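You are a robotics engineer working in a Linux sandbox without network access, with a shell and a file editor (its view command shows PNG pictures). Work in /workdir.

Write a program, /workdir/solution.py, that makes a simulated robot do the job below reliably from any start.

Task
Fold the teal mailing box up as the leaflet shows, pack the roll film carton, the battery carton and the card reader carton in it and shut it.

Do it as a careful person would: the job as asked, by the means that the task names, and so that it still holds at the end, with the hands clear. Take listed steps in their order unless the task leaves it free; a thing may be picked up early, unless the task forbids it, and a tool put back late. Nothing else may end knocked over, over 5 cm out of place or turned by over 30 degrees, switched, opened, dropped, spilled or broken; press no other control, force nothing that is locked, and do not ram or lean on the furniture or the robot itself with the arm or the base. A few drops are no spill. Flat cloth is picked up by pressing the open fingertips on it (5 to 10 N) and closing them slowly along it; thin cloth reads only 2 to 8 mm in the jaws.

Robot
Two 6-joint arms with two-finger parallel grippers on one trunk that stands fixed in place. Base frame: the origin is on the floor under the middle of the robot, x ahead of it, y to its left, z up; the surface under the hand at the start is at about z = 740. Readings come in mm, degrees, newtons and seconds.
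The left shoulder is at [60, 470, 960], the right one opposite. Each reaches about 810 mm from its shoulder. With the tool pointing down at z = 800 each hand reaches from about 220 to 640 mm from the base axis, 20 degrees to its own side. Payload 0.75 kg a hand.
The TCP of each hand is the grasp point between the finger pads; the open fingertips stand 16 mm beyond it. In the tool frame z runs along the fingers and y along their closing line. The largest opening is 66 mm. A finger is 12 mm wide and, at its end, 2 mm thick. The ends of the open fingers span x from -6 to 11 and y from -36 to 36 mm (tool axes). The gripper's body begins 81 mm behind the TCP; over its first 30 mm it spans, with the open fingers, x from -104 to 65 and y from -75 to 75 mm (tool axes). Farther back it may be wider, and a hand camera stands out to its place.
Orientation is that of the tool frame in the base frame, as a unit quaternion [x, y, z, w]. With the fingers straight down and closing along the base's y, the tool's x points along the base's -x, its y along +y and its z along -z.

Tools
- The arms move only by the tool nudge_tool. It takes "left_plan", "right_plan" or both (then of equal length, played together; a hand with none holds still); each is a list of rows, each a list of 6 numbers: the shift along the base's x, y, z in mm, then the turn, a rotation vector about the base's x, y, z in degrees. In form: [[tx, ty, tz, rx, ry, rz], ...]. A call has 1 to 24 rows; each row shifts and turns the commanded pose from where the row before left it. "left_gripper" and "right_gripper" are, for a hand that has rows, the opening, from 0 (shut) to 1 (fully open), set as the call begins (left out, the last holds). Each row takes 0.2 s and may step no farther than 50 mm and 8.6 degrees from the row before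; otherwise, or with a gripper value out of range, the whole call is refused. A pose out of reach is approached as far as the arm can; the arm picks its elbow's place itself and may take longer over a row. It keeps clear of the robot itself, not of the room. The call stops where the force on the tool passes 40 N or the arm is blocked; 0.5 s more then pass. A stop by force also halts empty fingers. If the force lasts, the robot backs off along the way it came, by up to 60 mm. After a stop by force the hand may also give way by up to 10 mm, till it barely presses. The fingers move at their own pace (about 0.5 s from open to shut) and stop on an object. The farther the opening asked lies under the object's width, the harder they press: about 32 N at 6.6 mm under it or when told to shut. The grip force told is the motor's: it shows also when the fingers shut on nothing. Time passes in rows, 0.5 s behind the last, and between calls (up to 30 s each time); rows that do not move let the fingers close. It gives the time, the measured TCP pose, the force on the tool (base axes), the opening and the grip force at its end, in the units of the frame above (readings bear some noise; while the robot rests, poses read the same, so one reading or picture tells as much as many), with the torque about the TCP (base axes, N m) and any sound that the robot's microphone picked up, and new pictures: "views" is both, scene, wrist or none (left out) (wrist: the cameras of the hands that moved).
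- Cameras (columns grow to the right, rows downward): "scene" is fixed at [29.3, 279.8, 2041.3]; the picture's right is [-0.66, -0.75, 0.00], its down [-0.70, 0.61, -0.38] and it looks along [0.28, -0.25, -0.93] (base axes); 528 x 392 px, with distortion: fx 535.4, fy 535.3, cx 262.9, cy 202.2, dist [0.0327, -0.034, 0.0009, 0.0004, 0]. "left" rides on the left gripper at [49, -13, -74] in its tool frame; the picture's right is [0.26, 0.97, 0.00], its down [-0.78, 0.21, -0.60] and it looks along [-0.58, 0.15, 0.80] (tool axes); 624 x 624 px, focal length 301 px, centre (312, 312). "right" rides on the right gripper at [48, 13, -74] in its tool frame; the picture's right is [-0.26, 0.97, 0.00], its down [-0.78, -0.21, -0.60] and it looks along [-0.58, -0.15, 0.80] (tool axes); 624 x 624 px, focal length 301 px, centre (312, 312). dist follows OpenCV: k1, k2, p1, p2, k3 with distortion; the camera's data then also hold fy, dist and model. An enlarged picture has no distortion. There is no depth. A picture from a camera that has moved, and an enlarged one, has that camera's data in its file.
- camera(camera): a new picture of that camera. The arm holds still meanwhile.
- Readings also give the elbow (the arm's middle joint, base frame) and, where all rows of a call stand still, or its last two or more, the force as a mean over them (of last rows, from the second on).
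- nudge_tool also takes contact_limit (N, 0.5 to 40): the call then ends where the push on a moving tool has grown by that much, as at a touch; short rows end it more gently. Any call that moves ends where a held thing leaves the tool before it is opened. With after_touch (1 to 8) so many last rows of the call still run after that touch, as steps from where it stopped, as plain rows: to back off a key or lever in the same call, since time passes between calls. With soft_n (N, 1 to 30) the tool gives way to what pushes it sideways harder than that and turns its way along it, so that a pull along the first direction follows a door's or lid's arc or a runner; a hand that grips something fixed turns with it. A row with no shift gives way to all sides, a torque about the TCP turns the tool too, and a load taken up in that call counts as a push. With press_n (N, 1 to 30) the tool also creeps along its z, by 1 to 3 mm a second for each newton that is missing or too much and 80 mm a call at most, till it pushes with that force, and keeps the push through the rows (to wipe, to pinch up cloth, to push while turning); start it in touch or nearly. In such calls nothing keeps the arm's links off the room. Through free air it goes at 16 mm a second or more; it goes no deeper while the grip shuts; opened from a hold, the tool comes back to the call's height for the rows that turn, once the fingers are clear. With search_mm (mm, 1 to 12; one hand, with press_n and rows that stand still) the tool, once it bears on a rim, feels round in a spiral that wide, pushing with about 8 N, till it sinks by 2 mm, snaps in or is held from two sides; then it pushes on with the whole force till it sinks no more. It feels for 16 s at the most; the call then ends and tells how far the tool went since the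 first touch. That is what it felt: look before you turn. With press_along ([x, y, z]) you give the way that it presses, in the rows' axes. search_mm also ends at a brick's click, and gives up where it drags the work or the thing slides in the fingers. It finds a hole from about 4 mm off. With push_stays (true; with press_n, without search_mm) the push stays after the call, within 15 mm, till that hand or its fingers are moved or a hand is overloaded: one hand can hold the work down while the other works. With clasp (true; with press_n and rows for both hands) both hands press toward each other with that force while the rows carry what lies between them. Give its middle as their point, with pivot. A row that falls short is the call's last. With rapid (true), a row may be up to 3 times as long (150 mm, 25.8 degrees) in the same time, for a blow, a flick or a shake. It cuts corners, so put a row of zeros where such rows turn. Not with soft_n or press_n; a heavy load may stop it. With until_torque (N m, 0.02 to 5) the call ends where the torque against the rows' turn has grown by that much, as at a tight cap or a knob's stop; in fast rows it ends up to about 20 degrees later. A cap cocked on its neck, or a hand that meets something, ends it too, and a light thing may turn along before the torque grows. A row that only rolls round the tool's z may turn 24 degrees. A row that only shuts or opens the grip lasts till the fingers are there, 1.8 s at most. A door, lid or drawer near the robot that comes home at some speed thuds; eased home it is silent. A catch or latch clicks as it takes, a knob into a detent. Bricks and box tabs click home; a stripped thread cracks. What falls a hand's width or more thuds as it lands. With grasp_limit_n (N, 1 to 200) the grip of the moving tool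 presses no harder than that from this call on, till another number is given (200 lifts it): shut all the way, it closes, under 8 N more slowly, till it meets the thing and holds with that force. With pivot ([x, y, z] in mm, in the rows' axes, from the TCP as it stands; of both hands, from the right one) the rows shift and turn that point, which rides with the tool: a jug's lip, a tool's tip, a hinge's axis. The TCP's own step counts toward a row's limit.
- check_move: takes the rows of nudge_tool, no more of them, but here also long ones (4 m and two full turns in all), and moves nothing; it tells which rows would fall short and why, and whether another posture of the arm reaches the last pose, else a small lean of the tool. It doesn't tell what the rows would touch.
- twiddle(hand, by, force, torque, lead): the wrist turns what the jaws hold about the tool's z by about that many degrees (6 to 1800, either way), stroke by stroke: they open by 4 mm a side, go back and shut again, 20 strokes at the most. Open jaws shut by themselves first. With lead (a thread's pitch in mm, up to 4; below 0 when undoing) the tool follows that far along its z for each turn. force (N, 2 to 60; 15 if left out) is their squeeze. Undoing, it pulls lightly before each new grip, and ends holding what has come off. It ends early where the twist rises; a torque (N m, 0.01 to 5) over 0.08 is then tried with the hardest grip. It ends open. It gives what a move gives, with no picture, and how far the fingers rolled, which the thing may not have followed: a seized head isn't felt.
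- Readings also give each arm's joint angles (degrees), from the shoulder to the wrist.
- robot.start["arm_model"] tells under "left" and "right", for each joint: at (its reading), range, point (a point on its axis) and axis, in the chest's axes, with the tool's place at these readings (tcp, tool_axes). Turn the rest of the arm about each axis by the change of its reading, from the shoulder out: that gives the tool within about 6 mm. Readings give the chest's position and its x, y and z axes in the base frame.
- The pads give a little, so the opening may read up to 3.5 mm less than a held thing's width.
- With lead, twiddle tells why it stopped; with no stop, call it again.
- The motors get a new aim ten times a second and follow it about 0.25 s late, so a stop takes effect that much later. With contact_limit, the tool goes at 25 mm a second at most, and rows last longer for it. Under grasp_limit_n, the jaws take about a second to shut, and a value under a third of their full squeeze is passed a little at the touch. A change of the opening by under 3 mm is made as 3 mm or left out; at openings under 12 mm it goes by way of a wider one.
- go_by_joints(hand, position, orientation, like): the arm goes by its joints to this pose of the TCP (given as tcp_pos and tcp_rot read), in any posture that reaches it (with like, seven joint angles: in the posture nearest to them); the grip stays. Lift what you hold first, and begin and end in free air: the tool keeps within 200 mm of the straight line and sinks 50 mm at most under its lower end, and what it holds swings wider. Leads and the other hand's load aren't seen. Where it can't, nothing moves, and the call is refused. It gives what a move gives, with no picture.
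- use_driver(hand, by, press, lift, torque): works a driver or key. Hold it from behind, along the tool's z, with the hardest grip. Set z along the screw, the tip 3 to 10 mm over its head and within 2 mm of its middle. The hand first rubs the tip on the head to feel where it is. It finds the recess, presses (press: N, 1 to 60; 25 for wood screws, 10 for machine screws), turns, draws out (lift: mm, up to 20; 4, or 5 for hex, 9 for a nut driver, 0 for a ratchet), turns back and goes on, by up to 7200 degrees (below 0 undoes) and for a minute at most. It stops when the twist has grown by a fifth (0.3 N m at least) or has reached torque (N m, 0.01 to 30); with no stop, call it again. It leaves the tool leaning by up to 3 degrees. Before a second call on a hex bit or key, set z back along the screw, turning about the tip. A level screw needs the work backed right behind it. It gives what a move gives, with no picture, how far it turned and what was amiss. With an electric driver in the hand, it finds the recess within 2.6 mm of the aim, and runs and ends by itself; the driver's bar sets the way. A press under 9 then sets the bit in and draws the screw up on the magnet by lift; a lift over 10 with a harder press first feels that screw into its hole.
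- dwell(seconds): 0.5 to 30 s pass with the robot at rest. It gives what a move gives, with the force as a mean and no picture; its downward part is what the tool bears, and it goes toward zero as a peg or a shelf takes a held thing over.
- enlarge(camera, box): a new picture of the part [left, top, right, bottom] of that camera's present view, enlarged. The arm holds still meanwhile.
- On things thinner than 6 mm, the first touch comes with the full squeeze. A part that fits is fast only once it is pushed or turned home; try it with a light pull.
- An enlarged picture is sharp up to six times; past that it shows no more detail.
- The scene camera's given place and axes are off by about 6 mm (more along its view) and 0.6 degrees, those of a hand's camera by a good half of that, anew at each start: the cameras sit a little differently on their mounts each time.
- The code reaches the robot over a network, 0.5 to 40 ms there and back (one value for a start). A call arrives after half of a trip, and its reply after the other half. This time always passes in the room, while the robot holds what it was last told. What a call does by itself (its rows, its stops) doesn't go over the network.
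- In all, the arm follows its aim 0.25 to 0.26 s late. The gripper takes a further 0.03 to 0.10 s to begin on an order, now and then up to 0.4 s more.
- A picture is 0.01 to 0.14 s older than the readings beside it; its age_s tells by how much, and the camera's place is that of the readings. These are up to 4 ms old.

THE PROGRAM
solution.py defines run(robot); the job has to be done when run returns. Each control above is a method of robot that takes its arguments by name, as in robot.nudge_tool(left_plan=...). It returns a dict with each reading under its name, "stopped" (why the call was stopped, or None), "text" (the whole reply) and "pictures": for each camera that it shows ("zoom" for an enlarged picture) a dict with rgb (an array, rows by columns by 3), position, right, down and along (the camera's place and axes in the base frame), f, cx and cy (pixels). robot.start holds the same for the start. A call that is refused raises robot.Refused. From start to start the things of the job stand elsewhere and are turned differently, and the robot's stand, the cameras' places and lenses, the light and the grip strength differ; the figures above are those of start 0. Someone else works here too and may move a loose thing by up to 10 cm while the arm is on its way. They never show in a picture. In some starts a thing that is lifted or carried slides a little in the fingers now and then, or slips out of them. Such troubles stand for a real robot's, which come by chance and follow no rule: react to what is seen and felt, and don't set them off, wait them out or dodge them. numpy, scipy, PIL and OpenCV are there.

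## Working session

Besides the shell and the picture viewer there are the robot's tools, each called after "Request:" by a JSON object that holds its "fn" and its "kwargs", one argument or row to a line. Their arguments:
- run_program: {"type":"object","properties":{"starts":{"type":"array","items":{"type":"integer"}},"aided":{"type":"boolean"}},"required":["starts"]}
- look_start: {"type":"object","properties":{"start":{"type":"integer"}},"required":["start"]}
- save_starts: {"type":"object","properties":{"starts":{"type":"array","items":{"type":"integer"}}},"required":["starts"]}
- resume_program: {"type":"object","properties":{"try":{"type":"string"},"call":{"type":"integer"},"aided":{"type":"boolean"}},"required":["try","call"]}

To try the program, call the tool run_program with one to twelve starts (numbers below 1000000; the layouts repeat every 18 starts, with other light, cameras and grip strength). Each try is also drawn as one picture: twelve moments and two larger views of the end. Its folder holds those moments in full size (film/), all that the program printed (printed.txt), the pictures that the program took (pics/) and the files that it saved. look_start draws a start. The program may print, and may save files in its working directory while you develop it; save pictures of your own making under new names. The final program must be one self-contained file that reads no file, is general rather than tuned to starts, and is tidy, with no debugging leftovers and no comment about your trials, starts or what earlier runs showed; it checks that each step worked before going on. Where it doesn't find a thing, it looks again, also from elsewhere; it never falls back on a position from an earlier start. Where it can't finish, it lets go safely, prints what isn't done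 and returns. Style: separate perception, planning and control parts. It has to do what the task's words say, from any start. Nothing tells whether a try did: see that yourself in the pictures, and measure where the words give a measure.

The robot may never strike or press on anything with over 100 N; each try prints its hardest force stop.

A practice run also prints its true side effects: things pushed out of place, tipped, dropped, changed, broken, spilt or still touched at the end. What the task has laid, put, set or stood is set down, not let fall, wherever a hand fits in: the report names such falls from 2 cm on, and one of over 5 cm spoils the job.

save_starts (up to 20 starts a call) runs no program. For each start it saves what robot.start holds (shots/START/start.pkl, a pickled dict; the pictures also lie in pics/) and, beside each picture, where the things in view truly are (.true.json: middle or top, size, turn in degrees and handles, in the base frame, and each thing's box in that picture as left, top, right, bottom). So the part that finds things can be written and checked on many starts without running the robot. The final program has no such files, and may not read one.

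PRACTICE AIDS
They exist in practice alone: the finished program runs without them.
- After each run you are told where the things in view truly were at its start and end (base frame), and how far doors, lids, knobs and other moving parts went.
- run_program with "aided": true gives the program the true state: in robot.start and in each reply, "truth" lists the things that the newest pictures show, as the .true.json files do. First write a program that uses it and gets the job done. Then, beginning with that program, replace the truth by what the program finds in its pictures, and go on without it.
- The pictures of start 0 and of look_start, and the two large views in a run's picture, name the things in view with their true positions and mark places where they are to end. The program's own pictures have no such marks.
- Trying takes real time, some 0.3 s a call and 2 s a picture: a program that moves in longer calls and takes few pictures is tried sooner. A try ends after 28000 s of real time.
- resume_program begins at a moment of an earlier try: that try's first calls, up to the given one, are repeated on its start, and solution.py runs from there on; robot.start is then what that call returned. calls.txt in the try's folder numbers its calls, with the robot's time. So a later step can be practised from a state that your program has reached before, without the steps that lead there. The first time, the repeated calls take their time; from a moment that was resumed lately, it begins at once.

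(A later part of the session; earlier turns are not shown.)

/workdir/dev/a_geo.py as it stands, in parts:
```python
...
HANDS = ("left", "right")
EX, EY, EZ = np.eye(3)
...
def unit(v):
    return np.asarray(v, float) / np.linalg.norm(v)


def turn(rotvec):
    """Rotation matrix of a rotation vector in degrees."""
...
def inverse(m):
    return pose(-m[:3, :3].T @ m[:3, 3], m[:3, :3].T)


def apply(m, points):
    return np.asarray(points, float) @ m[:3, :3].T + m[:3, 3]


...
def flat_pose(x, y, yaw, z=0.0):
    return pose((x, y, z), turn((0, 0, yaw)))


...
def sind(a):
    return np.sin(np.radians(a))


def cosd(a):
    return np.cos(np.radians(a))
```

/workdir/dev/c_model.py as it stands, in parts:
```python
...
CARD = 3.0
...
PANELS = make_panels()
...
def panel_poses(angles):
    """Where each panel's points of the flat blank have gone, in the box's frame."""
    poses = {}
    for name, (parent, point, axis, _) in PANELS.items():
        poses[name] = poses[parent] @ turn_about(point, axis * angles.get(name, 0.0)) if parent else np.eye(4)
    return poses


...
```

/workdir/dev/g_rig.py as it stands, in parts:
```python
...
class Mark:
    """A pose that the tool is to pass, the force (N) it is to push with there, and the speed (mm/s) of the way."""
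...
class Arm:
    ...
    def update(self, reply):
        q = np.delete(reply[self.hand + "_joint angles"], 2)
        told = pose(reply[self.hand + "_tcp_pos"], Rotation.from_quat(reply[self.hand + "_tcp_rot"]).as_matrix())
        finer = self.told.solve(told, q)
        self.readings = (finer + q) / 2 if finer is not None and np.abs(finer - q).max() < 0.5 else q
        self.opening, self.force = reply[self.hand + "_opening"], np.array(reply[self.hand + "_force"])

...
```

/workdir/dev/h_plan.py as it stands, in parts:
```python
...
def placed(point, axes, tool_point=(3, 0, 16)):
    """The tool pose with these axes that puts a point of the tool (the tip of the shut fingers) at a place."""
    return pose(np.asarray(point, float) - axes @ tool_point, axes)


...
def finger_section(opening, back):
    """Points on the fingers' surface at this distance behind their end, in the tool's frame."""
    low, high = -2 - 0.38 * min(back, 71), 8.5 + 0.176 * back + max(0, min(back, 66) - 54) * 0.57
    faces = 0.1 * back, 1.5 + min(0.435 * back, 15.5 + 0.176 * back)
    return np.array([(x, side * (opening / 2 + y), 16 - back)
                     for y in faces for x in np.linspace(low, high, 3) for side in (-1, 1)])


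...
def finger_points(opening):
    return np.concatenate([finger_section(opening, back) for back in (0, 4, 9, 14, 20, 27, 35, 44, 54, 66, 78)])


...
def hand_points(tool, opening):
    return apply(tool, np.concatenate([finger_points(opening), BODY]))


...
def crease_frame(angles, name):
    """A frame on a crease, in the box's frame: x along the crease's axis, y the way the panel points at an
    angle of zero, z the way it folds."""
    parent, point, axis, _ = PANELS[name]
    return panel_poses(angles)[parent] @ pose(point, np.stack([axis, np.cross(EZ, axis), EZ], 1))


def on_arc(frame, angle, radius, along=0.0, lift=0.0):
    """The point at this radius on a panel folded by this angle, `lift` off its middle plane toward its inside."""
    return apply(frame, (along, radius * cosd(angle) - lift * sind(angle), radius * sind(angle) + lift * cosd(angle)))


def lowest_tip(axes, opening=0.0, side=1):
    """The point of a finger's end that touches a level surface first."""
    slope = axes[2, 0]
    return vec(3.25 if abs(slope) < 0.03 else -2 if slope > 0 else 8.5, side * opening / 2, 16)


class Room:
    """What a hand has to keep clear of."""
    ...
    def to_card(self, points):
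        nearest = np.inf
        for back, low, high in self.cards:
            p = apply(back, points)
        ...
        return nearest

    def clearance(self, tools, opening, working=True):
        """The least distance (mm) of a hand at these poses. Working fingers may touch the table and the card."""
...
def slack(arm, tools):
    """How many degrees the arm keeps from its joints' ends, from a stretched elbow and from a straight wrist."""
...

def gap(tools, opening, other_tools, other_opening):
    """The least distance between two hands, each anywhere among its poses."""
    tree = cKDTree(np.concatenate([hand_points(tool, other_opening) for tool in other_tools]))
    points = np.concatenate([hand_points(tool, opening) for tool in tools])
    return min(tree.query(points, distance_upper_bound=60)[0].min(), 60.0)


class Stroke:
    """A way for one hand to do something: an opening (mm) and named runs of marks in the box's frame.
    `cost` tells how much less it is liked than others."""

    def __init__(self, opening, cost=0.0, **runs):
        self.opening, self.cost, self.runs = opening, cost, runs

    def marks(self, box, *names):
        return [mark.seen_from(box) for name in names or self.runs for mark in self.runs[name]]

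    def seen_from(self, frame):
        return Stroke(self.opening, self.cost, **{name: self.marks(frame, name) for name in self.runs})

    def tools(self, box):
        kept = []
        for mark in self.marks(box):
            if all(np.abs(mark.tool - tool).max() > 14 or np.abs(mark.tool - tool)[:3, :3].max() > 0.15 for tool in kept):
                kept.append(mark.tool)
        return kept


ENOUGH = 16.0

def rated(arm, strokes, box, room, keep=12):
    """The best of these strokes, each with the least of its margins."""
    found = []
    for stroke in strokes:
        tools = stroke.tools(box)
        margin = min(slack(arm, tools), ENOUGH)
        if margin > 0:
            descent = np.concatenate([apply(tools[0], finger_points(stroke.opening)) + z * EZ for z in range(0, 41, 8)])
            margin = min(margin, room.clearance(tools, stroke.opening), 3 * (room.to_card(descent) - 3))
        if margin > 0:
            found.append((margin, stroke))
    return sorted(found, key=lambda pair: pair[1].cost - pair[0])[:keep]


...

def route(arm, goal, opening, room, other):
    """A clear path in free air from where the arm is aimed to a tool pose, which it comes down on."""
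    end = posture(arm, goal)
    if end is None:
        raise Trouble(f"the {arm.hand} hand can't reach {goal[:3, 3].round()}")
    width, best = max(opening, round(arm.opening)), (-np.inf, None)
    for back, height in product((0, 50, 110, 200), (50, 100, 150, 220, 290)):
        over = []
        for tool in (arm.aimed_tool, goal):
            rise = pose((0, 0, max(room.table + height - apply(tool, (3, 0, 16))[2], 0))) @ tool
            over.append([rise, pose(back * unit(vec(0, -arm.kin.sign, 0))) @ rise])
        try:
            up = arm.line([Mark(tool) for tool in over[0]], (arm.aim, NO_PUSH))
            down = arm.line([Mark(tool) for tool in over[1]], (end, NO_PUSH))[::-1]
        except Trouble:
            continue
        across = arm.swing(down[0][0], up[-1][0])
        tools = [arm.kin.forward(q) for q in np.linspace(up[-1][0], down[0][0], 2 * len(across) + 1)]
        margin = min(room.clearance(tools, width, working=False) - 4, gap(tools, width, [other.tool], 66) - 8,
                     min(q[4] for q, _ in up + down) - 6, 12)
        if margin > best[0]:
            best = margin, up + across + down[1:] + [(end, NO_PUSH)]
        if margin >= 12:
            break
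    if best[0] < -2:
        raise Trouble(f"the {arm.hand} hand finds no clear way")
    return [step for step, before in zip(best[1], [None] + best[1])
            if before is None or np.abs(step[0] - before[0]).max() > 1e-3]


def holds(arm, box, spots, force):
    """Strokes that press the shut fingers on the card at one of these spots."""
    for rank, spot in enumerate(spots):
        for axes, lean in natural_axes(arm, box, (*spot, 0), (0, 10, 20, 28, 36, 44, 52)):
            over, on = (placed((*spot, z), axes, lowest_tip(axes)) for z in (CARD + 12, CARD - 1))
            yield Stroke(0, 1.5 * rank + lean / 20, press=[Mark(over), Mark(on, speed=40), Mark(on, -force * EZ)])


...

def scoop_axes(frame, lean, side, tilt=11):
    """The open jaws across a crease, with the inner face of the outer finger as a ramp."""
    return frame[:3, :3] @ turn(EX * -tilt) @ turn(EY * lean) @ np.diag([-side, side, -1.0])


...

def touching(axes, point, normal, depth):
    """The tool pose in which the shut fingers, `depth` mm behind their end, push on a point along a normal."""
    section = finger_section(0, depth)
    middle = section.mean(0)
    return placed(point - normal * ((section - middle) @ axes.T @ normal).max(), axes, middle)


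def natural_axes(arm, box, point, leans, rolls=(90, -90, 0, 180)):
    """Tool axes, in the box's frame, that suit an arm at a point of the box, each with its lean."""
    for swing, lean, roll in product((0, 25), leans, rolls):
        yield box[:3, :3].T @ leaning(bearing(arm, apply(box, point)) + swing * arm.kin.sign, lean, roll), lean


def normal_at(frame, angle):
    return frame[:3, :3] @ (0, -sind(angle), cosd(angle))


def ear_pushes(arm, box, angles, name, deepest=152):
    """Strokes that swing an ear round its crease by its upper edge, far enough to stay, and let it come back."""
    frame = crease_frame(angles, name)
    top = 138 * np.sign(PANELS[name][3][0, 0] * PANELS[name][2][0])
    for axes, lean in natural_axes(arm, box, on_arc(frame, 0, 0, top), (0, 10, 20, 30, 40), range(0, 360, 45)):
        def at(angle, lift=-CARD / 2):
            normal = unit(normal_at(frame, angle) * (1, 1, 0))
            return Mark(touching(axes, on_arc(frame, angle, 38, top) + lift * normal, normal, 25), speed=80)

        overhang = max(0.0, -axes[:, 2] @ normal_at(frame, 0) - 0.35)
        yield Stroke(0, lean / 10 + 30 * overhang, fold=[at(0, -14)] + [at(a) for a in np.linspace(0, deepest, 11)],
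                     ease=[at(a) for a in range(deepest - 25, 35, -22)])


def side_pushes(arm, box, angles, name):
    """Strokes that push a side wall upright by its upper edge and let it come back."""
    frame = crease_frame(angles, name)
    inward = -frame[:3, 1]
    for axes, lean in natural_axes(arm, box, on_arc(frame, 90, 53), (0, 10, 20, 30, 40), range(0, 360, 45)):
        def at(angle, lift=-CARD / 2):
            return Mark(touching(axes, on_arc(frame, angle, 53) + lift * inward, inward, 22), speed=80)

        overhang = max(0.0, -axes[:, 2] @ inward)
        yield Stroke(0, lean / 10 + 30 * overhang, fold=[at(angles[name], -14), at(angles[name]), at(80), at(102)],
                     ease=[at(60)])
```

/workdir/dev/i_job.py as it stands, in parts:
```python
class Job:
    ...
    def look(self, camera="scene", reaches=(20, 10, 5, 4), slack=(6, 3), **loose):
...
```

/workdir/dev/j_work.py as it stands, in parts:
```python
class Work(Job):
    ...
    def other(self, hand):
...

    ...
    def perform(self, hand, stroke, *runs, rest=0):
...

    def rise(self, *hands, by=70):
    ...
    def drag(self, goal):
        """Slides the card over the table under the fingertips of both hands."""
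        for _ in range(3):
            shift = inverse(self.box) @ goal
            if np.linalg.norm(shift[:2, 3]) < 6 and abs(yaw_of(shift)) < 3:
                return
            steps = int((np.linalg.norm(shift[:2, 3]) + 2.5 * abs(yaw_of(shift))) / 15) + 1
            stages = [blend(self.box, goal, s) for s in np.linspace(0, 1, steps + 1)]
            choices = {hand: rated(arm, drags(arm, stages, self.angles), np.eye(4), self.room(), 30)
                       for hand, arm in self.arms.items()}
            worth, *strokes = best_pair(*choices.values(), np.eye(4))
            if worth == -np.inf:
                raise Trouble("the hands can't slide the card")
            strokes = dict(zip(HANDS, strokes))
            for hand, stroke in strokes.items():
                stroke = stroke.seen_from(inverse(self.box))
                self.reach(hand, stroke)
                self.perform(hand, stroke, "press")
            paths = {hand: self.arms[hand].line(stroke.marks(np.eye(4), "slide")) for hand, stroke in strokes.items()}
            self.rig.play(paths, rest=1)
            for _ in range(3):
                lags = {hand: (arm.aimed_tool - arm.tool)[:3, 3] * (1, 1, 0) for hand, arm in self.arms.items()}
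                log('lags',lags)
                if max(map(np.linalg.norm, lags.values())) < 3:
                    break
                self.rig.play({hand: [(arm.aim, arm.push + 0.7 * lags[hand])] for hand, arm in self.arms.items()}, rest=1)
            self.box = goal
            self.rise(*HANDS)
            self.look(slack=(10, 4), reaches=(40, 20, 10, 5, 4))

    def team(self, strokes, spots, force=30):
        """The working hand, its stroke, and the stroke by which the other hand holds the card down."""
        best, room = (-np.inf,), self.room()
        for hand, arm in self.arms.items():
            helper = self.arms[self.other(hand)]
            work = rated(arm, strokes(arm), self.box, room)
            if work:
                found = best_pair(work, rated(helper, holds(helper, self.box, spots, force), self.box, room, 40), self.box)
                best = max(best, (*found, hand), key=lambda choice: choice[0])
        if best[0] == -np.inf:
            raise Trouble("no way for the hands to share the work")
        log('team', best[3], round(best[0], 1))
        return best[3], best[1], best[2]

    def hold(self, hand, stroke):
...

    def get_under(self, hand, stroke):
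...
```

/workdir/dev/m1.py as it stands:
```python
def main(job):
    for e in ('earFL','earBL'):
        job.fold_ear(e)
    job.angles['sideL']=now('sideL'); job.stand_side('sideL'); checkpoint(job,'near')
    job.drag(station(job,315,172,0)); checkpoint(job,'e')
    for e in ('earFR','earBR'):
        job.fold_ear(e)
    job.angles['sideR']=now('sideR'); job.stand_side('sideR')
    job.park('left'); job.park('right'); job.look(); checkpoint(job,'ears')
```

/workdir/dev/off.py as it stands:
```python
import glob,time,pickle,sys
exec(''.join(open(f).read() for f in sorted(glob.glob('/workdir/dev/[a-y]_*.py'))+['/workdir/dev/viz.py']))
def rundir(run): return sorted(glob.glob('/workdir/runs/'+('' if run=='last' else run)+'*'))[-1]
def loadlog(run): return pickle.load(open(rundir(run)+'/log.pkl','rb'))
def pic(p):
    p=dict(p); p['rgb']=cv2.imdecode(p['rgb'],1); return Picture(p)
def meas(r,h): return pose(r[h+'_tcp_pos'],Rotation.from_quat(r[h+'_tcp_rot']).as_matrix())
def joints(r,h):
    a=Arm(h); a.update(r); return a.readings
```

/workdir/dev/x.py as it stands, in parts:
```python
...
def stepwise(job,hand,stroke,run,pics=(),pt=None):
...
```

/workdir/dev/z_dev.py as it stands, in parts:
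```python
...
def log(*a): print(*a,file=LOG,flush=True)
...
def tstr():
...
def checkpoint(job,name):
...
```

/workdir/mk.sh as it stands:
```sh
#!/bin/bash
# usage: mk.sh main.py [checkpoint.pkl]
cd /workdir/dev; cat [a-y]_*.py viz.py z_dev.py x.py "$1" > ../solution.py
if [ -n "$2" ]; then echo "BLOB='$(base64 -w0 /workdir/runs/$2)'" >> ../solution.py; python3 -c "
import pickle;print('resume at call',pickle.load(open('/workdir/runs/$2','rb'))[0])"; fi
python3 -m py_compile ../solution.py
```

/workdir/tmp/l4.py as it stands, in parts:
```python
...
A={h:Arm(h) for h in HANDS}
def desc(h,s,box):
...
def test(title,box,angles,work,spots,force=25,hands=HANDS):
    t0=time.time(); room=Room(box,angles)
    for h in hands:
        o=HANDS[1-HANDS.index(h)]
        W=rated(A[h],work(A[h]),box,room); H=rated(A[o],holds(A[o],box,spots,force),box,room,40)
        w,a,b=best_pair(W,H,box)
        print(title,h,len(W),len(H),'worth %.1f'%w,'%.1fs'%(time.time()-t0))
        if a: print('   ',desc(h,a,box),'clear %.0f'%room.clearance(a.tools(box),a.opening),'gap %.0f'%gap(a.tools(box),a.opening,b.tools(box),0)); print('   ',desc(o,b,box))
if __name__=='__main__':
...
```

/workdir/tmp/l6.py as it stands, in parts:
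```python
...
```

```bash
cd /workdir; cut -c1-220 runs/017_start5/log.txt
```

```text
team right 11.8
#74 start right tip [-129.3  -93.1   31.2] err [ 1.  -1.1  2.1] F [1.2 2.4 3.3] o 0.0 TRUE [389.0, 151.0, 741.0]9.0/0 sideR=68 sideL=69
#75 fold right tip [-72.6 -27.7  37.2] err [-1.4  1.1  1.7] F [-11.7 -13.5   3.4] o 0.0 TRUE [389.0, 151.0, 741.0]9.0/0 sideL=116 sideR=68
TRUE [393.0, 151.0, 741.0]11.0/0 sideR=68 sideL=69
team left 12.0
#82 start left tip [-130.2  103.4   26.6] err [ 1.3 -2.3  1.9] F [ 0.2 -2.3  3.7] o 0.0 TRUE [393.0, 151.0, 742.0]11.0/0 sideL=69 sideR=68
#83 !! stops so far: 1, the hardest at 40 N
#83 !! stopped in row 12 (left hand): the force on the tool passed its limit at 40 N (the readings are from after the stop); the commanded pose is now the measured one
TROUBLE a move was cut short: stopped in row 12 (left hand): the force on the tool passed its limit at 40 N (the readings are from after the stop); the commanded pose is now the measured one
real s 64
```

```bash
cd /workdir; python3 - <<'E'
s=open('/workdir/dev/h_plan.py').read()
a=s.index('def ear_pushes'); b=s.index('def side_pushes')
s=s[:a]+'''def ear_pushes(arm, box, angles, name, deepest=145):
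    """Strokes that swing an ear round its crease, far enough to stay, and let it come back. They push low and
    far out on the ear, since a push elsewhere tips the side wall instead."""
    frame = crease_frame(angles, name)
    upward = np.sign(PANELS[name][3][0, 0] * PANELS[name][2][0])
    for axes, lean in natural_axes(arm, box, on_arc(frame, 0, 0, 110 * upward), (0, 10, 20, 30, 40), range(0, 360, 45)):
        def at(angle, lift=-CARD / 2):
            normal = unit(normal_at(frame, angle) * (1, 1, 0))
            point = on_arc(frame, angle, np.interp(angle, (30, 90), (55, 44)), 109 * upward)
            return Mark(touching(axes, point + lift * normal, normal, 6), speed=80)

        upper = apply(inverse(frame) @ at(0).tool, finger_section(0, 34))
        lever, overhang = upper[:, 1].min(), upper[:, 2].max()
        if lever > 38 and overhang < 30:
            yield Stroke(0, max(52 - lever, 0) / 2 + max(overhang - 15, 0) / 2,
                         fold=[at(0, -overhang - 13)] + [at(a) for a in np.linspace(0, deepest, 11)],
                         ease=[at(a) for a in range(deepest - 25, 35, -22)])


'''+s[b:]
open('/workdir/dev/h_plan.py','w').write(s)
E
python3 tmp/l6.py | grep -v '^     *[a-z]* tip .* slack [0-9]*$'
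```

```text
earFL left 5 40 worth -inf 0.9s
earFL right 12 40 worth 9.3 1.5s
    right tip [-137. -120.   17.] z [-0.   0.5 -0.9] x [-1. -0. -0.] q [60. 38. 99. 42. 22. 23.] slack 12 clear 21 gap 25
earBL left 3 40 worth -1.2 0.4s
    left tip [-132.  122.   16.] z [ 0.1 -0.2 -1. ] x [ 1.   0.3 -0. ] q [  46.   12.  143.   17.   17. -133.] slack 7 clear 11 gap 22
earBL right 0 40 worth -inf 0.7s
earFR left 4 40 worth -inf 0.7s
earFR right 12 40 worth 4.4 1.3s
    right tip [ 137. -120.   17.] z [ 0.1  0.6 -0.8] x [-0.8 -0.5 -0.5] q [ 45.  56.  65.  45.  34. -26.] slack 7 clear 8 gap 20
earBR left 12 40 worth 4.1 0.5s
    left tip [139. 122.  16.] z [ 0.1 -0.1 -1. ] x [ 0.2 -1.   0.1] q [ 23.  29. 110.   3.  31. 122.] slack 17 clear 30 gap 52
earBR right 0 40 worth -inf 0.8s
sideL left 12 40 worth 12.7 0.4s
    left tip [-142.   -1.   23.] z [ 0.  0. -1.] x [ 1.  -0.1  0. ] q [  61.   26.  112.    0.   42. -127.] slack 32 clear 24 gap 31
sideL right 8 40 worth 3.2 0.9s
    right tip [-146.   12.   27.] z [-0.   0.5 -0.9] x [-0.7  0.6  0.4] q [69. 53. 64. 20. 37. 98.] slack 8 clear 6 gap 39
sideR left 12 40 worth 13.5 0.5s
    left tip [144.   0.  23.] z [ 0.  0. -1.] x [1.  0.1 0. ] q [  37.   42.   81.    0.   57. -139.] slack 25 clear 25 gap 36
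sideR right 0 40 worth -inf 0.8s
```

```bash
cd /workdir; python3 - <<'E'
s=open('/workdir/dev/h_plan.py').read()
s=s.replace("def natural_axes(arm, box, point, leans, rolls=(90, -90, 0, 180)):","def natural_axes(arm, box, point, leans, rolls=(90, -90, 0, 180), swings=(0, 25)):")
s=s.replace("product((0, 25), leans, rolls)","product(swings, leans, rolls)")
s=s.replace("on_arc(frame, 0, 0, 110 * upward), (0, 10, 20, 30, 40), range(0, 360, 45)):","on_arc(frame, 0, 0, 110 * upward), (10, 20, 30, 40), range(0, 360, 45),\n                                   (-25, 0, 25, 50, 75)):")
open('/workdir/dev/h_plan.py','w').write(s)
E
python3 tmp/l6.py | grep -v '^     *[a-z]* tip .* slack [0-9]*$' | head -12; ./mk.sh m1.py 016_start5/ck_d.pkl
```

```text
earFL left 3 40 worth -14.2 0.6s
    left tip [-132. -124.   16.] z [ 0.1 -0.1 -1. ] x [-0.2  1.  -0.1] q [67. 40. 87. -8. 44. -6.] slack 26 clear 8 gap 14
earFL right 12 40 worth 9.3 1.6s
    right tip [-137. -120.   17.] z [-0.   0.5 -0.9] x [-1. -0. -0.] q [60. 38. 99. 42. 22. 23.] slack 12 clear 21 gap 25
earBL left 12 40 worth 6.0 0.9s
    left tip [-134.  123.   16.] z [-0.1 -0.1 -1. ] x [ 1.   0.2 -0.1] q [  42.   14.  138.   22.   28. -146.] slack 18 clear 20 gap 53
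earBL right 0 40 worth -inf 1.2s
earFR left 1 40 worth -inf 0.3s
earFR right 12 40 worth 4.4 1.2s
    right tip [ 137. -120.   17.] z [ 0.1  0.6 -0.8] x [-0.8 -0.5 -0.5] q [ 45.  56.  65.  45.  34. -26.] slack 7 clear 8 gap 20
earBR left 12 40 worth 10.2 0.9s
    left tip [138. 120.  17.] z [ 0.1 -0.6 -0.8] x [ 1.   0.1 -0. ] q [  7.  34. 114.  65.  43. 139.] slack 24 clear 20 gap 60
resume at call 71
```

Request:
{"fn": "resume_program", "kwargs": {
  "try": "016_start5",
  "call": 71,
  "aided": true
}}

```text
start 5: the program ran to its end; ended at 341 s after 61 calls; force stops 0; side effects: none; picture: runs/018_start5/film.png
truly, at the start (base frame, mm): teal mailing box middle [352.0, 77.0, 741.0], turned -2.0 degrees; roll film carton middle [536.0, -252.0, 762.0], turned 82.0 degrees; teal mailing box inside top [352.0, 79.0, 743.0], turned -2.0 degrees; battery carton middle [453.0, -230.0, 759.0], turned 73.0 degrees; card reader carton middle [369.0, -217.0, 758.0], turned 81.0 degrees; teal mailing box front wall middle [348.0, -21.0, 741.0], turned to -0.0 degrees (shut 90.0, open 0.0); teal mailing box wall top middle [347.0, -51.0, 741.0], turned to -0.0 degrees (shut 90.0, open 0.0); teal mailing box left side middle [239.0, 82.0, 741.0], turned to -0.0 degrees (shut 90.0, open 0.0); teal mailing box right side middle [465.0, 73.0, 741.0], turned to -0.0 degrees (shut 90.0, open 0.0); teal mailing box back wall middle [356.0, 176.0, 741.0], turned to -0.0 degrees (shut 90.0, open 0.0); teal mailing box inner wall middle [345.0, -80.0, 741.0], turned to -0.0 degrees (shut 90.0, open 0.0); teal mailing box left front ear middle [235.0, -15.0, 741.0], turned to -0.0 degrees (shut 90.0, open 0.0); teal mailing box right front ear middle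 [461.0, -25.0, 741.0], turned to -0.0 degrees (shut 90.0, open 0.0); teal mailing box left back ear middle [243.0, 180.0, 741.0], turned to 0.0 degrees (shut 90.0, open 0.0); teal mailing box right back ear middle [469.0, 170.0, 741.0], turned to 0.0 degrees (shut 90.0, open 0.0); mail order leaflet middle [633.0, 101.0, 873.0], turned -103.0 degrees
truly, at the end (base frame, mm): teal mailing box middle [316.0, 167.0, 742.0], turned 0.0 degrees; roll film carton middle [536.0, -252.0, 762.0], turned 82.0 degrees; teal mailing box inside top [316.0, 168.0, 743.0], turned 0.0 degrees; battery carton middle [453.0, -230.0, 759.0], turned 73.0 degrees; card reader carton middle [369.0, -217.0, 758.0], turned 81.0 degrees; teal mailing box lid flap middle [314.0, 446.0, 742.0], turned to 0.0 degrees (shut 90.0, open 0.0); teal mailing box lid middle [315.0, 358.0, 741.0], turned to 0.0 degrees (shut 90.0, open 0.0); yellow plug middle [439.0, -451.0, 747.0], turned -90.0 degrees; teal mailing box left lid wing middle [213.0, 360.0, 742.0], turned to 0.1 degrees (shut 90.0, open 0.0); blue plug middle [449.0, 560.0, 746.0], turned -90.0 degrees; teal mailing box right lid wing middle [417.0, 362.0, 742.0], turned to 0.2 degrees (shut 90.0, open 0.0); green plug middle [447.0, -414.0, 746.0], turned -90.0 degrees; white plug middle [450.0, -380.0, 745.0], turned -90.0 degrees; red plug middle [449.0, 600.0, 746.0], turned -90.0 degrees; teal mailing box left back ear middle [245.0, 244.0, 776.0], turned to 71.6 degrees (shut 90.0, open 0.0); teal mailing box right back ear middle [385.0, 244.0, 776.0], turned to 74.1 degrees (shut 90.0, open 0.0)
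truly, parts that move: teal mailing box front wall turns from 90 (shut) to 0 (open) degrees: -0 at the start, -0.1 to 0.1 on the way, -0 at the end; teal mailing box wall top turns from 90 (shut) to 0 (open) degrees: -0 at the start, -0 to 0.5 on the way, 0.5 at the end; teal mailing box left side turns from 90 (shut) to 0 (open) degrees: -0 at the start, -0 to 92.1 on the way, 68.9 at the end; teal mailing box right side turns from 90 (shut) to 0 (open) degrees: -0 at the start, -0 to 92 on the way, 69.5 at the end; teal mailing box back wall turns from 90 (shut) to 0 (open) degrees: -0 at the start, -0.2 to 0.1 on the way, -0 at the end; teal mailing box inner wall turns from 90 (shut) to 0 (open) degrees: -0 at the start, -0 to -0 on the way, -0 at the end; teal mailing box left front ear turns from 90 (shut) to 0 (open) degrees: -0 at the start, -1 to 143.2 on the way, 72.2 at the end; teal mailing box right front ear turns from 90 (shut) to 0 (open) degrees: -0 at the start, -1 to 144.7 on the way, 73.1 at the end
```

```bash
cd /workdir; cut -c1-220 runs/018_start5/log.txt
```

```text
team right 10.7
#74 start right tip [-127.5 -120.3   20.2] err [ 0.2 -1.   2.1] F [-5.2 -6.4  4.4] o 0.0 TRUE [389.0, 151.0, 741.0]9.0/0 sideR=68 sideL=69
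#75 fold right tip [-61.4 -34.3  27.5] err [ 2.3 -1.4  0.4] F [-7.4 -9.8  4.8] o 0.0 TRUE [389.0, 151.0, 741.0]9.0/0 earFL=143 sideL=69 sideR=68
TRUE [389.0, 151.0, 741.0]9.0/0 earFL=73 sideR=68 sideL=66
team left 6.4
#83 start left tip [-129.8  121.8   19.3] err [ 1.5 -0.7  2.7] F [ 1.2 -2.5  4. ] o 0.0 TRUE [389.0, 151.0, 742.0]9.0/0 earFL=73 sideL=66 sideR=68
#84 fold left tip [-62.5  37.8  26.1] err [1.2 0.7 0.6] F [-3.9  6.7  3.7] o 0.0 TRUE [389.0, 151.0, 741.0]9.0/0 earBL=142 sideL=66 earFL=73 sideR=68
TRUE [389.0, 151.0, 742.0]9.0/0 earBL=72 earFL=73 sideL=63 sideR=68
team left 12.1
#89 start left tip [-132.2   -2.    29.5] err [ 2.2 -2.1  2.8] F [ 1.2 -1.4  3. ] o 0.0 TRUE [389.0, 151.0, 742.0]9.0/0 sideL=63 earFL=73 earBL=72 sideR=68
#90 fold left tip [-95.3  -1.   32.1] err [-8.5 -1.   0.7] F [-13.8  11.6   6.8] o 0.0 TRUE [390.0, 150.0, 741.0]9.0/0 sideL=92 earFL=73 earBL=72 sideR=68
TRUE [391.0, 150.0, 742.0]9.0/0 earFL=73 sideL=70 earBL=72 sideR=68
CHECKPOINT near 92
lags {'left': array([ 3.5, -3.4, -0. ]), 'right': array([ 3.4,  0.1, -0. ])}
lags {'left': array([ 3.6, -3.4, -0. ]), 'right': array([ 4. , -0.2, -0. ])}
lags {'left': array([ 0.9,  0.5, -0. ]), 'right': array([ 3. ,  0.1, -0. ])}
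#103 fit scene share 0.93 n 347 box [319.3 169.8 739.5] 0.7 sideL=69 earFL=73 earBL=72 sideR=68 TRUE [316.0, 166.0, 742.0]0.0/0 earFL=72 earBL=72 sideL=69 sideR=68
CHECKPOINT e 103
team right 4.3
#108 start right tip [ 137.4 -119.4   20. ] err [0.7 0.1 2.3] F [-9.5 -8.9  4.2] o 0.0 TRUE [316.0, 166.0, 741.0]0.0/0 earBL=72 sideR=68 sideL=69 earFL=72
#109 fold right tip [ 64.3 -33.8  27.6] err [-1.2 -0.1  0.4] F [-10.4 -14.7   3.6] o 0.0 TRUE [316.0, 166.0, 741.0]0.0/0 earFR=145 sideR=63 earBL=72 sideL=69 earFL=72
TRUE [316.0, 166.0, 741.0]0.0/0 earFR=73 earBL=72 sideL=69 sideR=63 earFL=72
team left 10.7
#115 start left tip [136.9 119.   18.7] err [ 0.4 -0.5  0.9] F [-6.2  0.9  4.2] o 0.0 TRUE [316.0, 165.0, 742.0]0.0/0 earFL=72 earFR=73 sideR=63 sideL=69
#116 fold left tip [65.9 33.7 27. ] err [ 0.5 -0.  -0.2] F [-6.   3.7  5.3] o 0.0 TRUE [316.0, 165.0, 742.0]0.0/0 earBR=146 sideR=62 earFL=72 earFR=73 earBL=72 sideL=69
TRUE [316.0, 166.0, 742.0]0.0/0 earBR=74 earFL=72 earFR=73 sideR=62 sideL=69
team left 13.5
#124 start left tip [140.5  -0.1  28.2] err [ 1.3 -0.3  1.8] F [ 1.4 -1.3  4. ] o 0.0 TRUE [316.0, 166.0, 742.0]0.0/0 sideR=62 earFL=72 earFR=73 earBR=74 sideL=69 earBL=72
#125 fold left tip [98.8  0.4 34.4] err [7.9 0.3 3.1] F [14.7 -7.6 -4.4] o 0.0 TRUE [316.0, 166.0, 742.0]0.0/0 sideR=92 earFR=73 earFL=72 earBR=74 sideL=69 earBL=72
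TRUE [316.0, 167.0, 742.0]0.0/0 earFL=72 sideR=70 earFR=73 earBR=74 sideL=69 earBL=72
#132 fit scene share 0.90 n 458 box [319.  170.8 739.4] 0.8 sideL=69 earFL=73 earBL=72 sideR=70 earFR=73 earBR=73 TRUE [316.0, 167.0, 742.0]0.0/0 earBL=72 earBR=74
CHECKPOINT ears 132
real s 271
```

```bash
cd /workdir
python3 - <<'E'
s=open('/workdir/dev/h_plan.py').read()
a=s.index('def scoop_axes'); b=s.index('def touching')
s=s[:a]+'''def normal_at(frame, angle):
    return frame[:3, :3] @ (0, -sind(angle), cosd(angle))


def radial_at(frame, angle):
    return frame[:3, :3] @ (0, cosd(angle), sind(angle))


class Scoop:
    """Open jaws across a crease, with the inner face of the outer finger behind the panel's free edge."""

    OPENING = 56

    def __init__(self, frame, length, along, lean, side, tilt=11):
        self.frame, self.length, self.along = frame, length, along
        self.axes = frame[:3, :3] @ turn(EX * -tilt) @ turn(EY * lean) @ np.diag([-side, side, -1.0])
        self.tip = lowest_tip(self.axes, self.OPENING, side)

    def at(self, angle, radius, lift=-CARD / 2):
        return placed(on_arc(self.frame, angle, radius, self.along, lift), self.axes, self.tip)

    def bearing_on(self, angle, squeeze):
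        """On the edge of the panel at this angle, pushing toward the crease and against the crease's spring."""
        return Mark(self.at(angle, self.length), 220 / self.length * normal_at(self.frame, angle)
                    - squeeze * radial_at(self.frame, angle))

    def runs(self):
        """`scoop` lifts the edge by friction. If it slides off, it leaves a gap that the finger gets into the
        next time; `back` leads there."""
        inward = -self.frame[:3, 1]
        beside, against = self.at(0, self.length + 5, -2.5), self.at(0, self.length, -2.5)
        top = 22 + 750 / self.length
        return dict(scoop=[Mark(self.at(0, self.length + 7, 12)), Mark(beside, speed=50)] + [Mark(beside, -12 * EZ)] * 2
                    + [Mark(against, -14 * EZ + force * inward) for force in (8, 18, 18)]
                    + [Mark(against, -3 * EZ + 13 * inward)]
                    + [self.bearing_on(top * s, 12 - 2 * s) for s in (0.1, 0.25, 0.42, 0.6, 0.8, 1)],
                    back=[Mark(self.at(top, self.length + 18), speed=100)])


def scoop_choices(frame, length, places):
    for (rank, along), lean, side in product(enumerate(places), (0, 12, -12, 25, -25), (1, -1)):
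        yield Scoop(frame, length, along, lean, side), 1.5 * rank + (abs(lean) < 5)


def scoops(angles, name, length, places, deepest):
    """Strokes that fold a panel up from the table, press its crease and let it come back."""
    for scoop, cost in scoop_choices(crease_frame(angles, name), length, places):
        grip = length - 10
        yield Stroke(scoop.OPENING, cost, **scoop.runs(),
                     fold=[scoop.bearing_on(a, 7) for a in (48, 60)]
                     + [Mark(scoop.at(a, grip)) for a in np.arange(72, deepest + 1, 11)],
                     ease=[Mark(scoop.at(a, grip)) for a in np.arange(deepest - 18, 35, -18)])


def on_inner_wall(front, roll, radius, along=0.0):
    """A point on the outer face of the inner wall, with both creases above the front wall folded by roll / 2,
    and the way into that face."""
    m = panel_poses(dict(front=front, top=roll / 2, inner=roll / 2))["inner"]
    return apply(m, (along, PANELS["inner"][1][1] - radius, 0)), m[:3, 2]


def front_scoops(angles):
    """Strokes that stand the front wall up by the inner wall's end, and begin the two creases on its top."""
    for scoop, cost in scoop_choices(crease_frame(angles, "front"), 111.7, (0, -15, 15)):
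        def at(front, roll, radius, force):
            point, normal = on_inner_wall(front, roll, radius, -scoop.along)
            return Mark(placed(point, scoop.axes, scoop.tip), force * normal)

        yield Stroke(scoop.OPENING, cost, **scoop.runs(),
                     fold=[at(40, 6, 50, 3), at(52, 8, 48, 3), at(64, 10, 46, 3), at(76, 12, 42, 3), at(88, 14, 40, 3),
                           at(94, 30, 40, 5), at(95, 50, 40, 6), at(95, 70, 40, 6)],
                     ease=[at(88, 45, 40, 0), at(72, 35, 40, 0), at(55, 25, 40, 0), at(42, 20, 40, 0)])


'''+s[b:]
s=s.replace('''def normal_at(frame, angle):
    return frame[:3, :3] @ (0, -sind(angle), cosd(angle))


def ear_pushes''','def ear_pushes')
open('/workdir/dev/h_plan.py','w').write(s)
E
cat > tmp/l6.py <<'E'
exec(open('tmp/l4.py').read().split("if __name__")[0])
an=dict(sideR=69,sideL=69,earFL=72,earFR=72,earBL=72,earBR=72)
for box in (flat_pose(319,171,0,740),flat_pose(350,171,0,740)):
    test('front',box,an,lambda a:front_scoops(an),[(0, 40), (-30, 45), (30,45),(0,55)])
    room=Room(box,an)
    for s in list(front_scoops(an))[:10]:
        t=s.tools(box); print([round(slack(A[h],t)) for h in HANDS],round(room.clearance(t,56)),end='; ')
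E
python3 tmp/l6.py
```

```text
front left 12 1 worth -inf 0.4s
front right 0 40 worth -inf 0.7s
[9, -99] 28; [9, -99] 44; [13, -99] 6; [13, -99] 38; [4, -99] 38; [3, -99] 33; [15, -99] -16; [15, -99] 23; [-99, -99] 23; [-99, -99] 20; front left 12 0 worth -inf 0.3s
front right 0 40 worth -inf 0.7s
[5, -99] 44; [4, -99] 44; [10, -99] 33; [10, -99] 38; [-99, -99] 38; [-99, -99] 33; [13, -99] 8; [13, -99] 23; [-99, -99] 23; [-99, -99] 20; 
```

```bash
cd /workdir; python3 - <<'E'
s=open('/workdir/dev/h_plan.py').read()
a=s.index('def front_scoops'); b=s.index('def touching')
s=s[:a]+'''def front_scoops(angles):
    """Strokes that stand the front wall up by the inner wall's end, and begin the two creases on its top."""
    for (scoop, cost), tilt in product(scoop_choices(crease_frame(angles, "front"), 111.7, (0, -15, 15)), (15, 25, 35)):
        def at(front, roll, radius, force):
            point, normal = on_inner_wall(front, roll, radius, -scoop.along)
            axes = turn(EX * np.interp(front, (28, 64), (0, tilt))) @ scoop.axes
            return Mark(placed(point, axes, scoop.tip), force * normal)

        yield Stroke(scoop.OPENING, cost, **scoop.runs(),
                     fold=[at(40, 6, 50, 3), at(52, 8, 46, 3), at(64, 10, 42, 3), at(76, 12, 40, 3), at(88, 14, 40, 3),
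                           at(94, 30, 40, 5), at(95, 50, 40, 6), at(95, 70, 40, 6)],
                     ease=[at(88, 45, 40, 0), at(72, 35, 40, 0), at(55, 25, 40, 0), at(42, 20, 40, 0)])


'''+s[b:]
open('/workdir/dev/h_plan.py','w').write(s)
E
sed -i 's/\[:10\]/[:0]/' tmp/l6.py; python3 tmp/l6.py
```

```text
front left 12 1 worth -inf 0.6s
front right 12 40 worth -inf 2.1s
front left 12 0 worth -inf 0.5s
front right 12 40 worth -inf 2.5s
```

```bash
cd /workdir; cat > tmp/l6.py <<'E'
exec(open('tmp/l4.py').read().split("if __name__")[0])
an=dict(sideR=69,sideL=69,earFL=72,earFR=72,earBL=72,earBR=72)
box=flat_pose(319,171,0,740); room=Room(box,an)
W=rated(A['right'],front_scoops(an),box,room,30); H=rated(A['left'],holds(A['left'],box,[(0, 40), (-30, 45), (30,45),(0,55)],30),box,room,100)
print(len(W),len(H))
R=[]
for m,w in W:
  for n,h in H: R.append((gap(w.tools(box),56,h.tools(box),0),m,n,w,h))
R.sort(key=lambda r:-r[0])
for g,m,n,w,h in R[:6]: print(round(g),round(m),round(n),desc('right',w,box),w.tools(box)[-1][:3,2],'\n     ',desc('left',h,box))
for n,h in H[::12]: print(n,h.cost,desc('left',h,box))
E
python3 tmp/l6.py
```

```text
30 80
28 4 5 right tip [  20. -163.   20.] z [ 0.2  0.2 -1. ] x [-1.   0.  -0.2] q [62. 44. 81. -8. 41. 68.] slack 4 [ 0.2  0.7 -0.7] 
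      left tip [ 2. 51. 17.] z [ 0.2 -0.4 -0.9] x [ 0.3 -0.8  0.5] q [ 34.  19. 138.  95.  15.  54.] slack 5
27 16 5 right tip [ -15. -163.   19.] z [ 0.   0.2 -1. ] x [-1.  0.  0.] q [61. 44. 79.  7. 47. 56.] slack 16 [ 0.   0.7 -0.7] 
      left tip [30. 45. 15.] z [ 0.2 -0.4 -0.9] x [-0.9 -0.4 -0. ] q [ 32.  22. 132.  83.  15. -23.] slack 5
26 14 5 right tip [  15. -163.   19.] z [ 0.   0.2 -1. ] x [-1.  0.  0.] q [58. 47. 74.  8. 50. 53.] slack 14 [ 0.   0.7 -0.7] 
      left tip [ 2. 51. 17.] z [ 0.2 -0.4 -0.9] x [ 0.3 -0.8  0.5] q [ 34.  19. 138.  95.  15.  54.] slack 5
25 7 5 right tip [  10. -163.   20.] z [-0.2  0.2 -1. ] x [-1.  -0.   0.2] q [54. 52. 65. 18. 63. 45.] slack 7 [-0.2  0.7 -0.7] 
      left tip [ 2. 51. 17.] z [ 0.2 -0.4 -0.9] x [ 0.3 -0.8  0.5] q [ 34.  19. 138.  95.  15.  54.] slack 5
25 12 5 right tip [ -20. -163.   20.] z [-0.2  0.2 -1. ] x [-1.  -0.   0.2] q [57. 48. 72. 19. 59. 46.] slack 12 [-0.2  0.7 -0.7] 
      left tip [30. 45. 15.] z [ 0.2 -0.4 -0.9] x [-0.9 -0.4 -0. ] q [ 32.  22. 132.  83.  15. -23.] slack 5
23 2 5 right tip [   5. -163.   20.] z [ 0.2  0.2 -1. ] x [-1.   0.  -0.2] q [63. 42. 83. -9. 40. 70.] slack 2 [ 0.2  0.7 -0.7] 
      left tip [ 2. 51. 17.] z [ 0.2 -0.4 -0.9] x [ 0.3 -0.8  0.5] q [ 34.  19. 138.  95.  15.  54.] slack 5
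16.0 0.0 left tip [-0. 40. 15.] z [ 0.  0. -1.] x [0.7 0.7 0. ] q [ 46.  25. 117.   0.  38. -89.] slack 28
16.0 1.5 left tip [-30.  45.  15.] z [ 0.  0. -1.] x [-0.7 -0.7  0. ] q [ 47.  22. 122.   0.  35.  89.] slack 25
16.0 3.0 left tip [30. 45. 15.] z [ 0.  0. -1.] x [-0.4  0.9  0. ] q [ 42.  28. 112.   0.  41. -25.] slack 31
16.0 4.5 left tip [-0. 55. 15.] z [ 0.  0. -1.] x [0.7 0.7 0. ] q [ 44.  24. 119.   0.  37. -89.] slack 27
14.373055394736781 5.0 left tip [ 0. 55. 15.] z [ 0.1 -0.2 -1. ] x [-0.9 -0.4 -0. ] q [ 40.  21. 127.  12.  24.  52.] slack 14
4.6416185004366355 1.0 left tip [-0. 40. 15.] z [ 0.1 -0.3 -0.9] x [ 0.9  0.3 -0. ] q [  40.   20.  132.   43.   15. -161.] slack 5
5.282133098929535 5.9 left tip [ 2. 51. 17.] z [ 0.2 -0.4 -0.9] x [ 0.3 -0.8  0.5] q [ 34.  19. 138.  95.  15.  54.] slack 5
```

```bash
cd /workdir; python3 - <<'E'
s=open('/workdir/dev/h_plan.py').read()
a=s.index('def gap('); b=s.index('class Stroke')
s=s[:a]+'''def swept(tools, opening):
    return cKDTree(np.concatenate([hand_points(tool, opening) for tool in tools]))


def gap(first, second):
    """The least distance between the spaces that two hands sweep."""
    small, large = sorted((first, second), key=lambda tree: tree.n)
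    return min(large.query(small.data, distance_upper_bound=40)[0].min(), 40.0)


'''+s[b:]
a=s.index('def rated('); b=s.index('def route(')
s=s[:a]+'''def rated(arm, strokes, box, room):
    """Those of the strokes that can be done, each with the least of its margins and the space it sweeps."""
    found = []
    for stroke in strokes:
        tools = stroke.tools(box)
        margin = min(slack(arm, tools), ENOUGH)
        if margin > 0:
            descent = np.concatenate([apply(tools[0], finger_points(stroke.opening)) + z * EZ for z in range(0, 41, 8)])
            margin = min(margin, room.clearance(tools, stroke.opening), 3 * (room.to_card(descent) - 3))
        if margin > 0:
            found.append((margin, stroke, swept(tools, stroke.opening)))
    return found


def best_pair(first, second):
    """Of two hands' rated strokes, the two that go together best, and their worth."""
    def worth(a, b, apart=np.inf):
        margin = min(a[0], b[0], apart - 12)
        return margin - a[1].cost - b[1].cost if margin > 0 else -np.inf

    best = -np.inf, None, None
    for a, b in sorted(product(first, second), key=lambda pair: -worth(*pair)):
        if worth(a, b) <= best[0]:
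            break
        best = max(best, (worth(a, b, gap(a[2], b[2])), a[1], b[1]), key=lambda choice: choice[0])
    return best


'''+s[b:]
s=s.replace("gap(tools, width, [other.tool], 66) - 8","gap(swept(tools, width), swept([other.tool], round(other.opening))) - 8")
s=s.replace("natural_axes(arm, box, (*spot, 0), (0, 10, 20, 28, 36, 44, 52)):","natural_axes(arm, box, (*spot, 0), (0, 10, 20, 28, 36, 44, 52), swings=(0, 25, 50)):")
s=s.replace("    for swing, lean, roll in product(swings, leans, rolls):\n        yield","    for swing, lean, roll in product(swings, leans, rolls):\n        if lean or not swing:\n            yield")
open('/workdir/dev/h_plan.py','w').write(s)
s=open('/workdir/dev/j_work.py').read()
s=s.replace("np.eye(4), self.room(), 30)","np.eye(4), self.room())").replace("best_pair(*choices.values(), np.eye(4))","best_pair(*choices.values())")
s=s.replace("self.box, room, 40), self.box)","self.box, room))")
s+='''    def raise_front(self):
        hand, stroke, holding = self.team(lambda arm: front_scoops(self.angles), [(0, 40), (-30, 45), (30, 45)])
        self.hold(self.other(hand), holding)
        self.get_under(hand, stroke)
        stepwise(self, hand, stroke, "fold")
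        self.perform(hand, stroke, "ease")
        self.angles.update(front=47, top=15, inner=15)
        self.rise(*HANDS)
        log(tstr())


'''
s=s.replace("\n\n\n    def raise_front","\n\n    def raise_front")
open('/workdir/dev/j_work.py','w').write(s)
s=open('/workdir/tmp/l4.py').read()
s=s.replace("box,room,40)","box,room)").replace("best_pair(W,H,box)","best_pair(W,H)").replace("gap(a.tools(box),a.opening,b.tools(box),0)","gap(swept(a.tools(box),a.opening),swept(b.tools(box),0))")
open('/workdir/tmp/l4.py','w').write(s)
E
cat > tmp/l6.py <<'E'
exec(open('tmp/l4.py').read().split("if __name__")[0])
an=dict(sideR=69,sideL=69,earFL=72,earFR=72,earBL=72,earBR=72)
for box in (flat_pose(319,171,0,740),flat_pose(350,171,0,740)):
    test('front',box,an,lambda a:front_scoops(an),[(0, 40), (-30, 45), (30,45)],hands=('right',))
E
python3 tmp/l6.py
cat > dev/m1.py <<'E'
def main(job):
    job.raise_front(); job.look(front=15,top=10,inner=10); checkpoint(job,'raised')
E
./mk.sh m1.py 018_start5/ck_ears.pkl
```

```text
front right 43 78 worth 11.4 0.9s
    right tip [   5. -163.   20.] z [ 0.2  0.2 -1. ] x [-1.   0.  -0.2] q [63. 42. 83. -9. 40. 70.] slack 14 clear 38 gap 31
    left tip [ 0. 40. 15.] z [-0.1 -0.7 -0.7] x [-1.   0.1 -0. ] q [ 22.  29. 132.  86.  42. -62.] slack 24
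front right 41 84 worth 8.9 0.7s
    right tip [   0. -163.   19.] z [ 0.   0.2 -1. ] x [-1.  0.  0.] q [56. 48. 71.  8. 52. 52.] slack 12 clear 44 gap 25
    left tip [-0. 36. 18.] z [-0.  -0.6 -0.8] x [-0.  -0.8  0.6] q [ 24.  27. 127.  74.  34.  46.] slack 24
resume at call 132
```

Request:
{"fn": "resume_program", "kwargs": {
  "try": "018_start5",
  "call": 132,
  "aided": true
}}

```text
start 5: the program ran to its end; ended at 349 s after 2 calls; force stops 1, the hardest at 49 N; side effects: order box is still touched; picture: runs/019_start5/film.png
truly, at the start (base frame, mm): teal mailing box middle [352.0, 77.0, 741.0], turned -2.0 degrees; roll film carton middle [536.0, -252.0, 762.0], turned 82.0 degrees; teal mailing box inside top [352.0, 79.0, 743.0], turned -2.0 degrees; battery carton middle [453.0, -230.0, 759.0], turned 73.0 degrees; card reader carton middle [369.0, -217.0, 758.0], turned 81.0 degrees; teal mailing box front wall middle [348.0, -21.0, 741.0], turned to -0.0 degrees (shut 90.0, open 0.0); teal mailing box wall top middle [347.0, -51.0, 741.0], turned to -0.0 degrees (shut 90.0, open 0.0); teal mailing box left side middle [239.0, 82.0, 741.0], turned to -0.0 degrees (shut 90.0, open 0.0); teal mailing box right side middle [465.0, 73.0, 741.0], turned to -0.0 degrees (shut 90.0, open 0.0); teal mailing box back wall middle [356.0, 176.0, 741.0], turned to -0.0 degrees (shut 90.0, open 0.0); teal mailing box inner wall middle [345.0, -80.0, 741.0], turned to -0.0 degrees (shut 90.0, open 0.0); teal mailing box left front ear middle [235.0, -15.0, 741.0], turned to -0.0 degrees (shut 90.0, open 0.0); teal mailing box right front ear middle [461.0, -25.0, 741.0], turned to -0.0 degrees (shut 90.0, open 0.0); teal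 mailing box left back ear middle [243.0, 180.0, 741.0], turned to 0.0 degrees (shut 90.0, open 0.0); teal mailing box right back ear middle [469.0, 170.0, 741.0], turned to 0.0 degrees (shut 90.0, open 0.0); mail order leaflet middle [633.0, 101.0, 873.0], turned -103.0 degrees
truly, at the end (base frame, mm): teal mailing box middle [316.0, 166.0, 741.0], turned 0.0 degrees; roll film carton middle [536.0, -252.0, 762.0], turned 82.0 degrees; teal mailing box inside top [316.0, 168.0, 743.0], turned 0.0 degrees; battery carton middle [453.0, -230.0, 759.0], turned 73.0 degrees; card reader carton middle [369.0, -217.0, 758.0], turned 81.0 degrees; teal mailing box back wall middle [316.0, 265.0, 741.0], turned to 0.0 degrees (shut 90.0, open 0.0); teal mailing box right back ear middle [385.0, 243.0, 776.0], turned to 74.1 degrees (shut 90.0, open 0.0); teal mailing box left back ear middle [246.0, 243.0, 776.0], turned to 71.6 degrees (shut 90.0, open 0.0); teal mailing box right side middle [412.0, 167.0, 766.0], turned to 69.5 degrees (shut 90.0, open 0.0); teal mailing box left side middle [220.0, 166.0, 766.0], turned to 68.9 degrees (shut 90.0, open 0.0); teal mailing box lid middle [315.0, 358.0, 742.0], turned to -0.0 degrees (shut 90.0, open 0.0); teal mailing box right front ear middle [386.0, 90.0, 776.0], turned to 73.0 degrees (shut 90.0, open 0.0); teal mailing box front wall middle [317.0, 68.0, 742.0], turned to 0.0 degrees (shut 90.0, open 0.0); teal mailing box left front ear middle [247.0, 89.0, 776.0], turned to 72.2 degrees (shut 90.0, open 0.0); teal mailing box right lid wing middle [417.0, 362.0, 742.0], turned to 0.2 degrees (shut 90.0, open 0.0); teal mailing box wall top middle [317.0, 38.0, 742.0], turned to 0.5 degrees (shut 90.0, open 0.0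)
truly, parts that move: teal mailing box front wall turns from 90 (shut) to 0 (open) degrees: -0 at the start, -0.1 to 0.1 on the way, 0 at the end; teal mailing box wall top turns from 90 (shut) to 0 (open) degrees: -0 at the start, -0 to 0.5 on the way, 0.5 at the end; teal mailing box left side turns from 90 (shut) to 0 (open) degrees: -0 at the start, -0 to 92.1 on the way, 68.9 at the end; teal mailing box right side turns from 90 (shut) to 0 (open) degrees: -0 at the start, -0 to 92 on the way, 69.5 at the end; teal mailing box back wall turns from 90 (shut) to 0 (open) degrees: -0 at the start, -0.2 to 0.1 on the way, 0 at the end; teal mailing box inner wall turns from 90 (shut) to 0 (open) degrees: -0 at the start, -0 to -0 on the way, -0 at the end; teal mailing box left front ear turns from 90 (shut) to 0 (open) degrees: -0 at the start, -1 to 143.2 on the way, 72.2 at the end; teal mailing box right front ear turns from 90 (shut) to 0 (open) degrees: -0 at the start, -1 to 144.7 on the way, 73 at the end
TROUBLE a move was cut short: stopped in row 6 (left hand): the force on the tool passed its limit at 49 N (the readings are from after the stop); the commanded pose is now the measured one
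```

```bash
cd /workdir; cut -c1-250 runs/019_start5/log.txt
```

```text
team right 11.6
#134 !! stops so far: 1, the hardest at 49 N
#134 !! stopped in row 6 (left hand): the force on the tool passed its limit at 49 N (the readings are from after the stop); the commanded pose is now the measured one
TROUBLE a move was cut short: stopped in row 6 (left hand): the force on the tool passed its limit at 49 N (the readings are from after the stop); the commanded pose is now the measured one
real s 12
```

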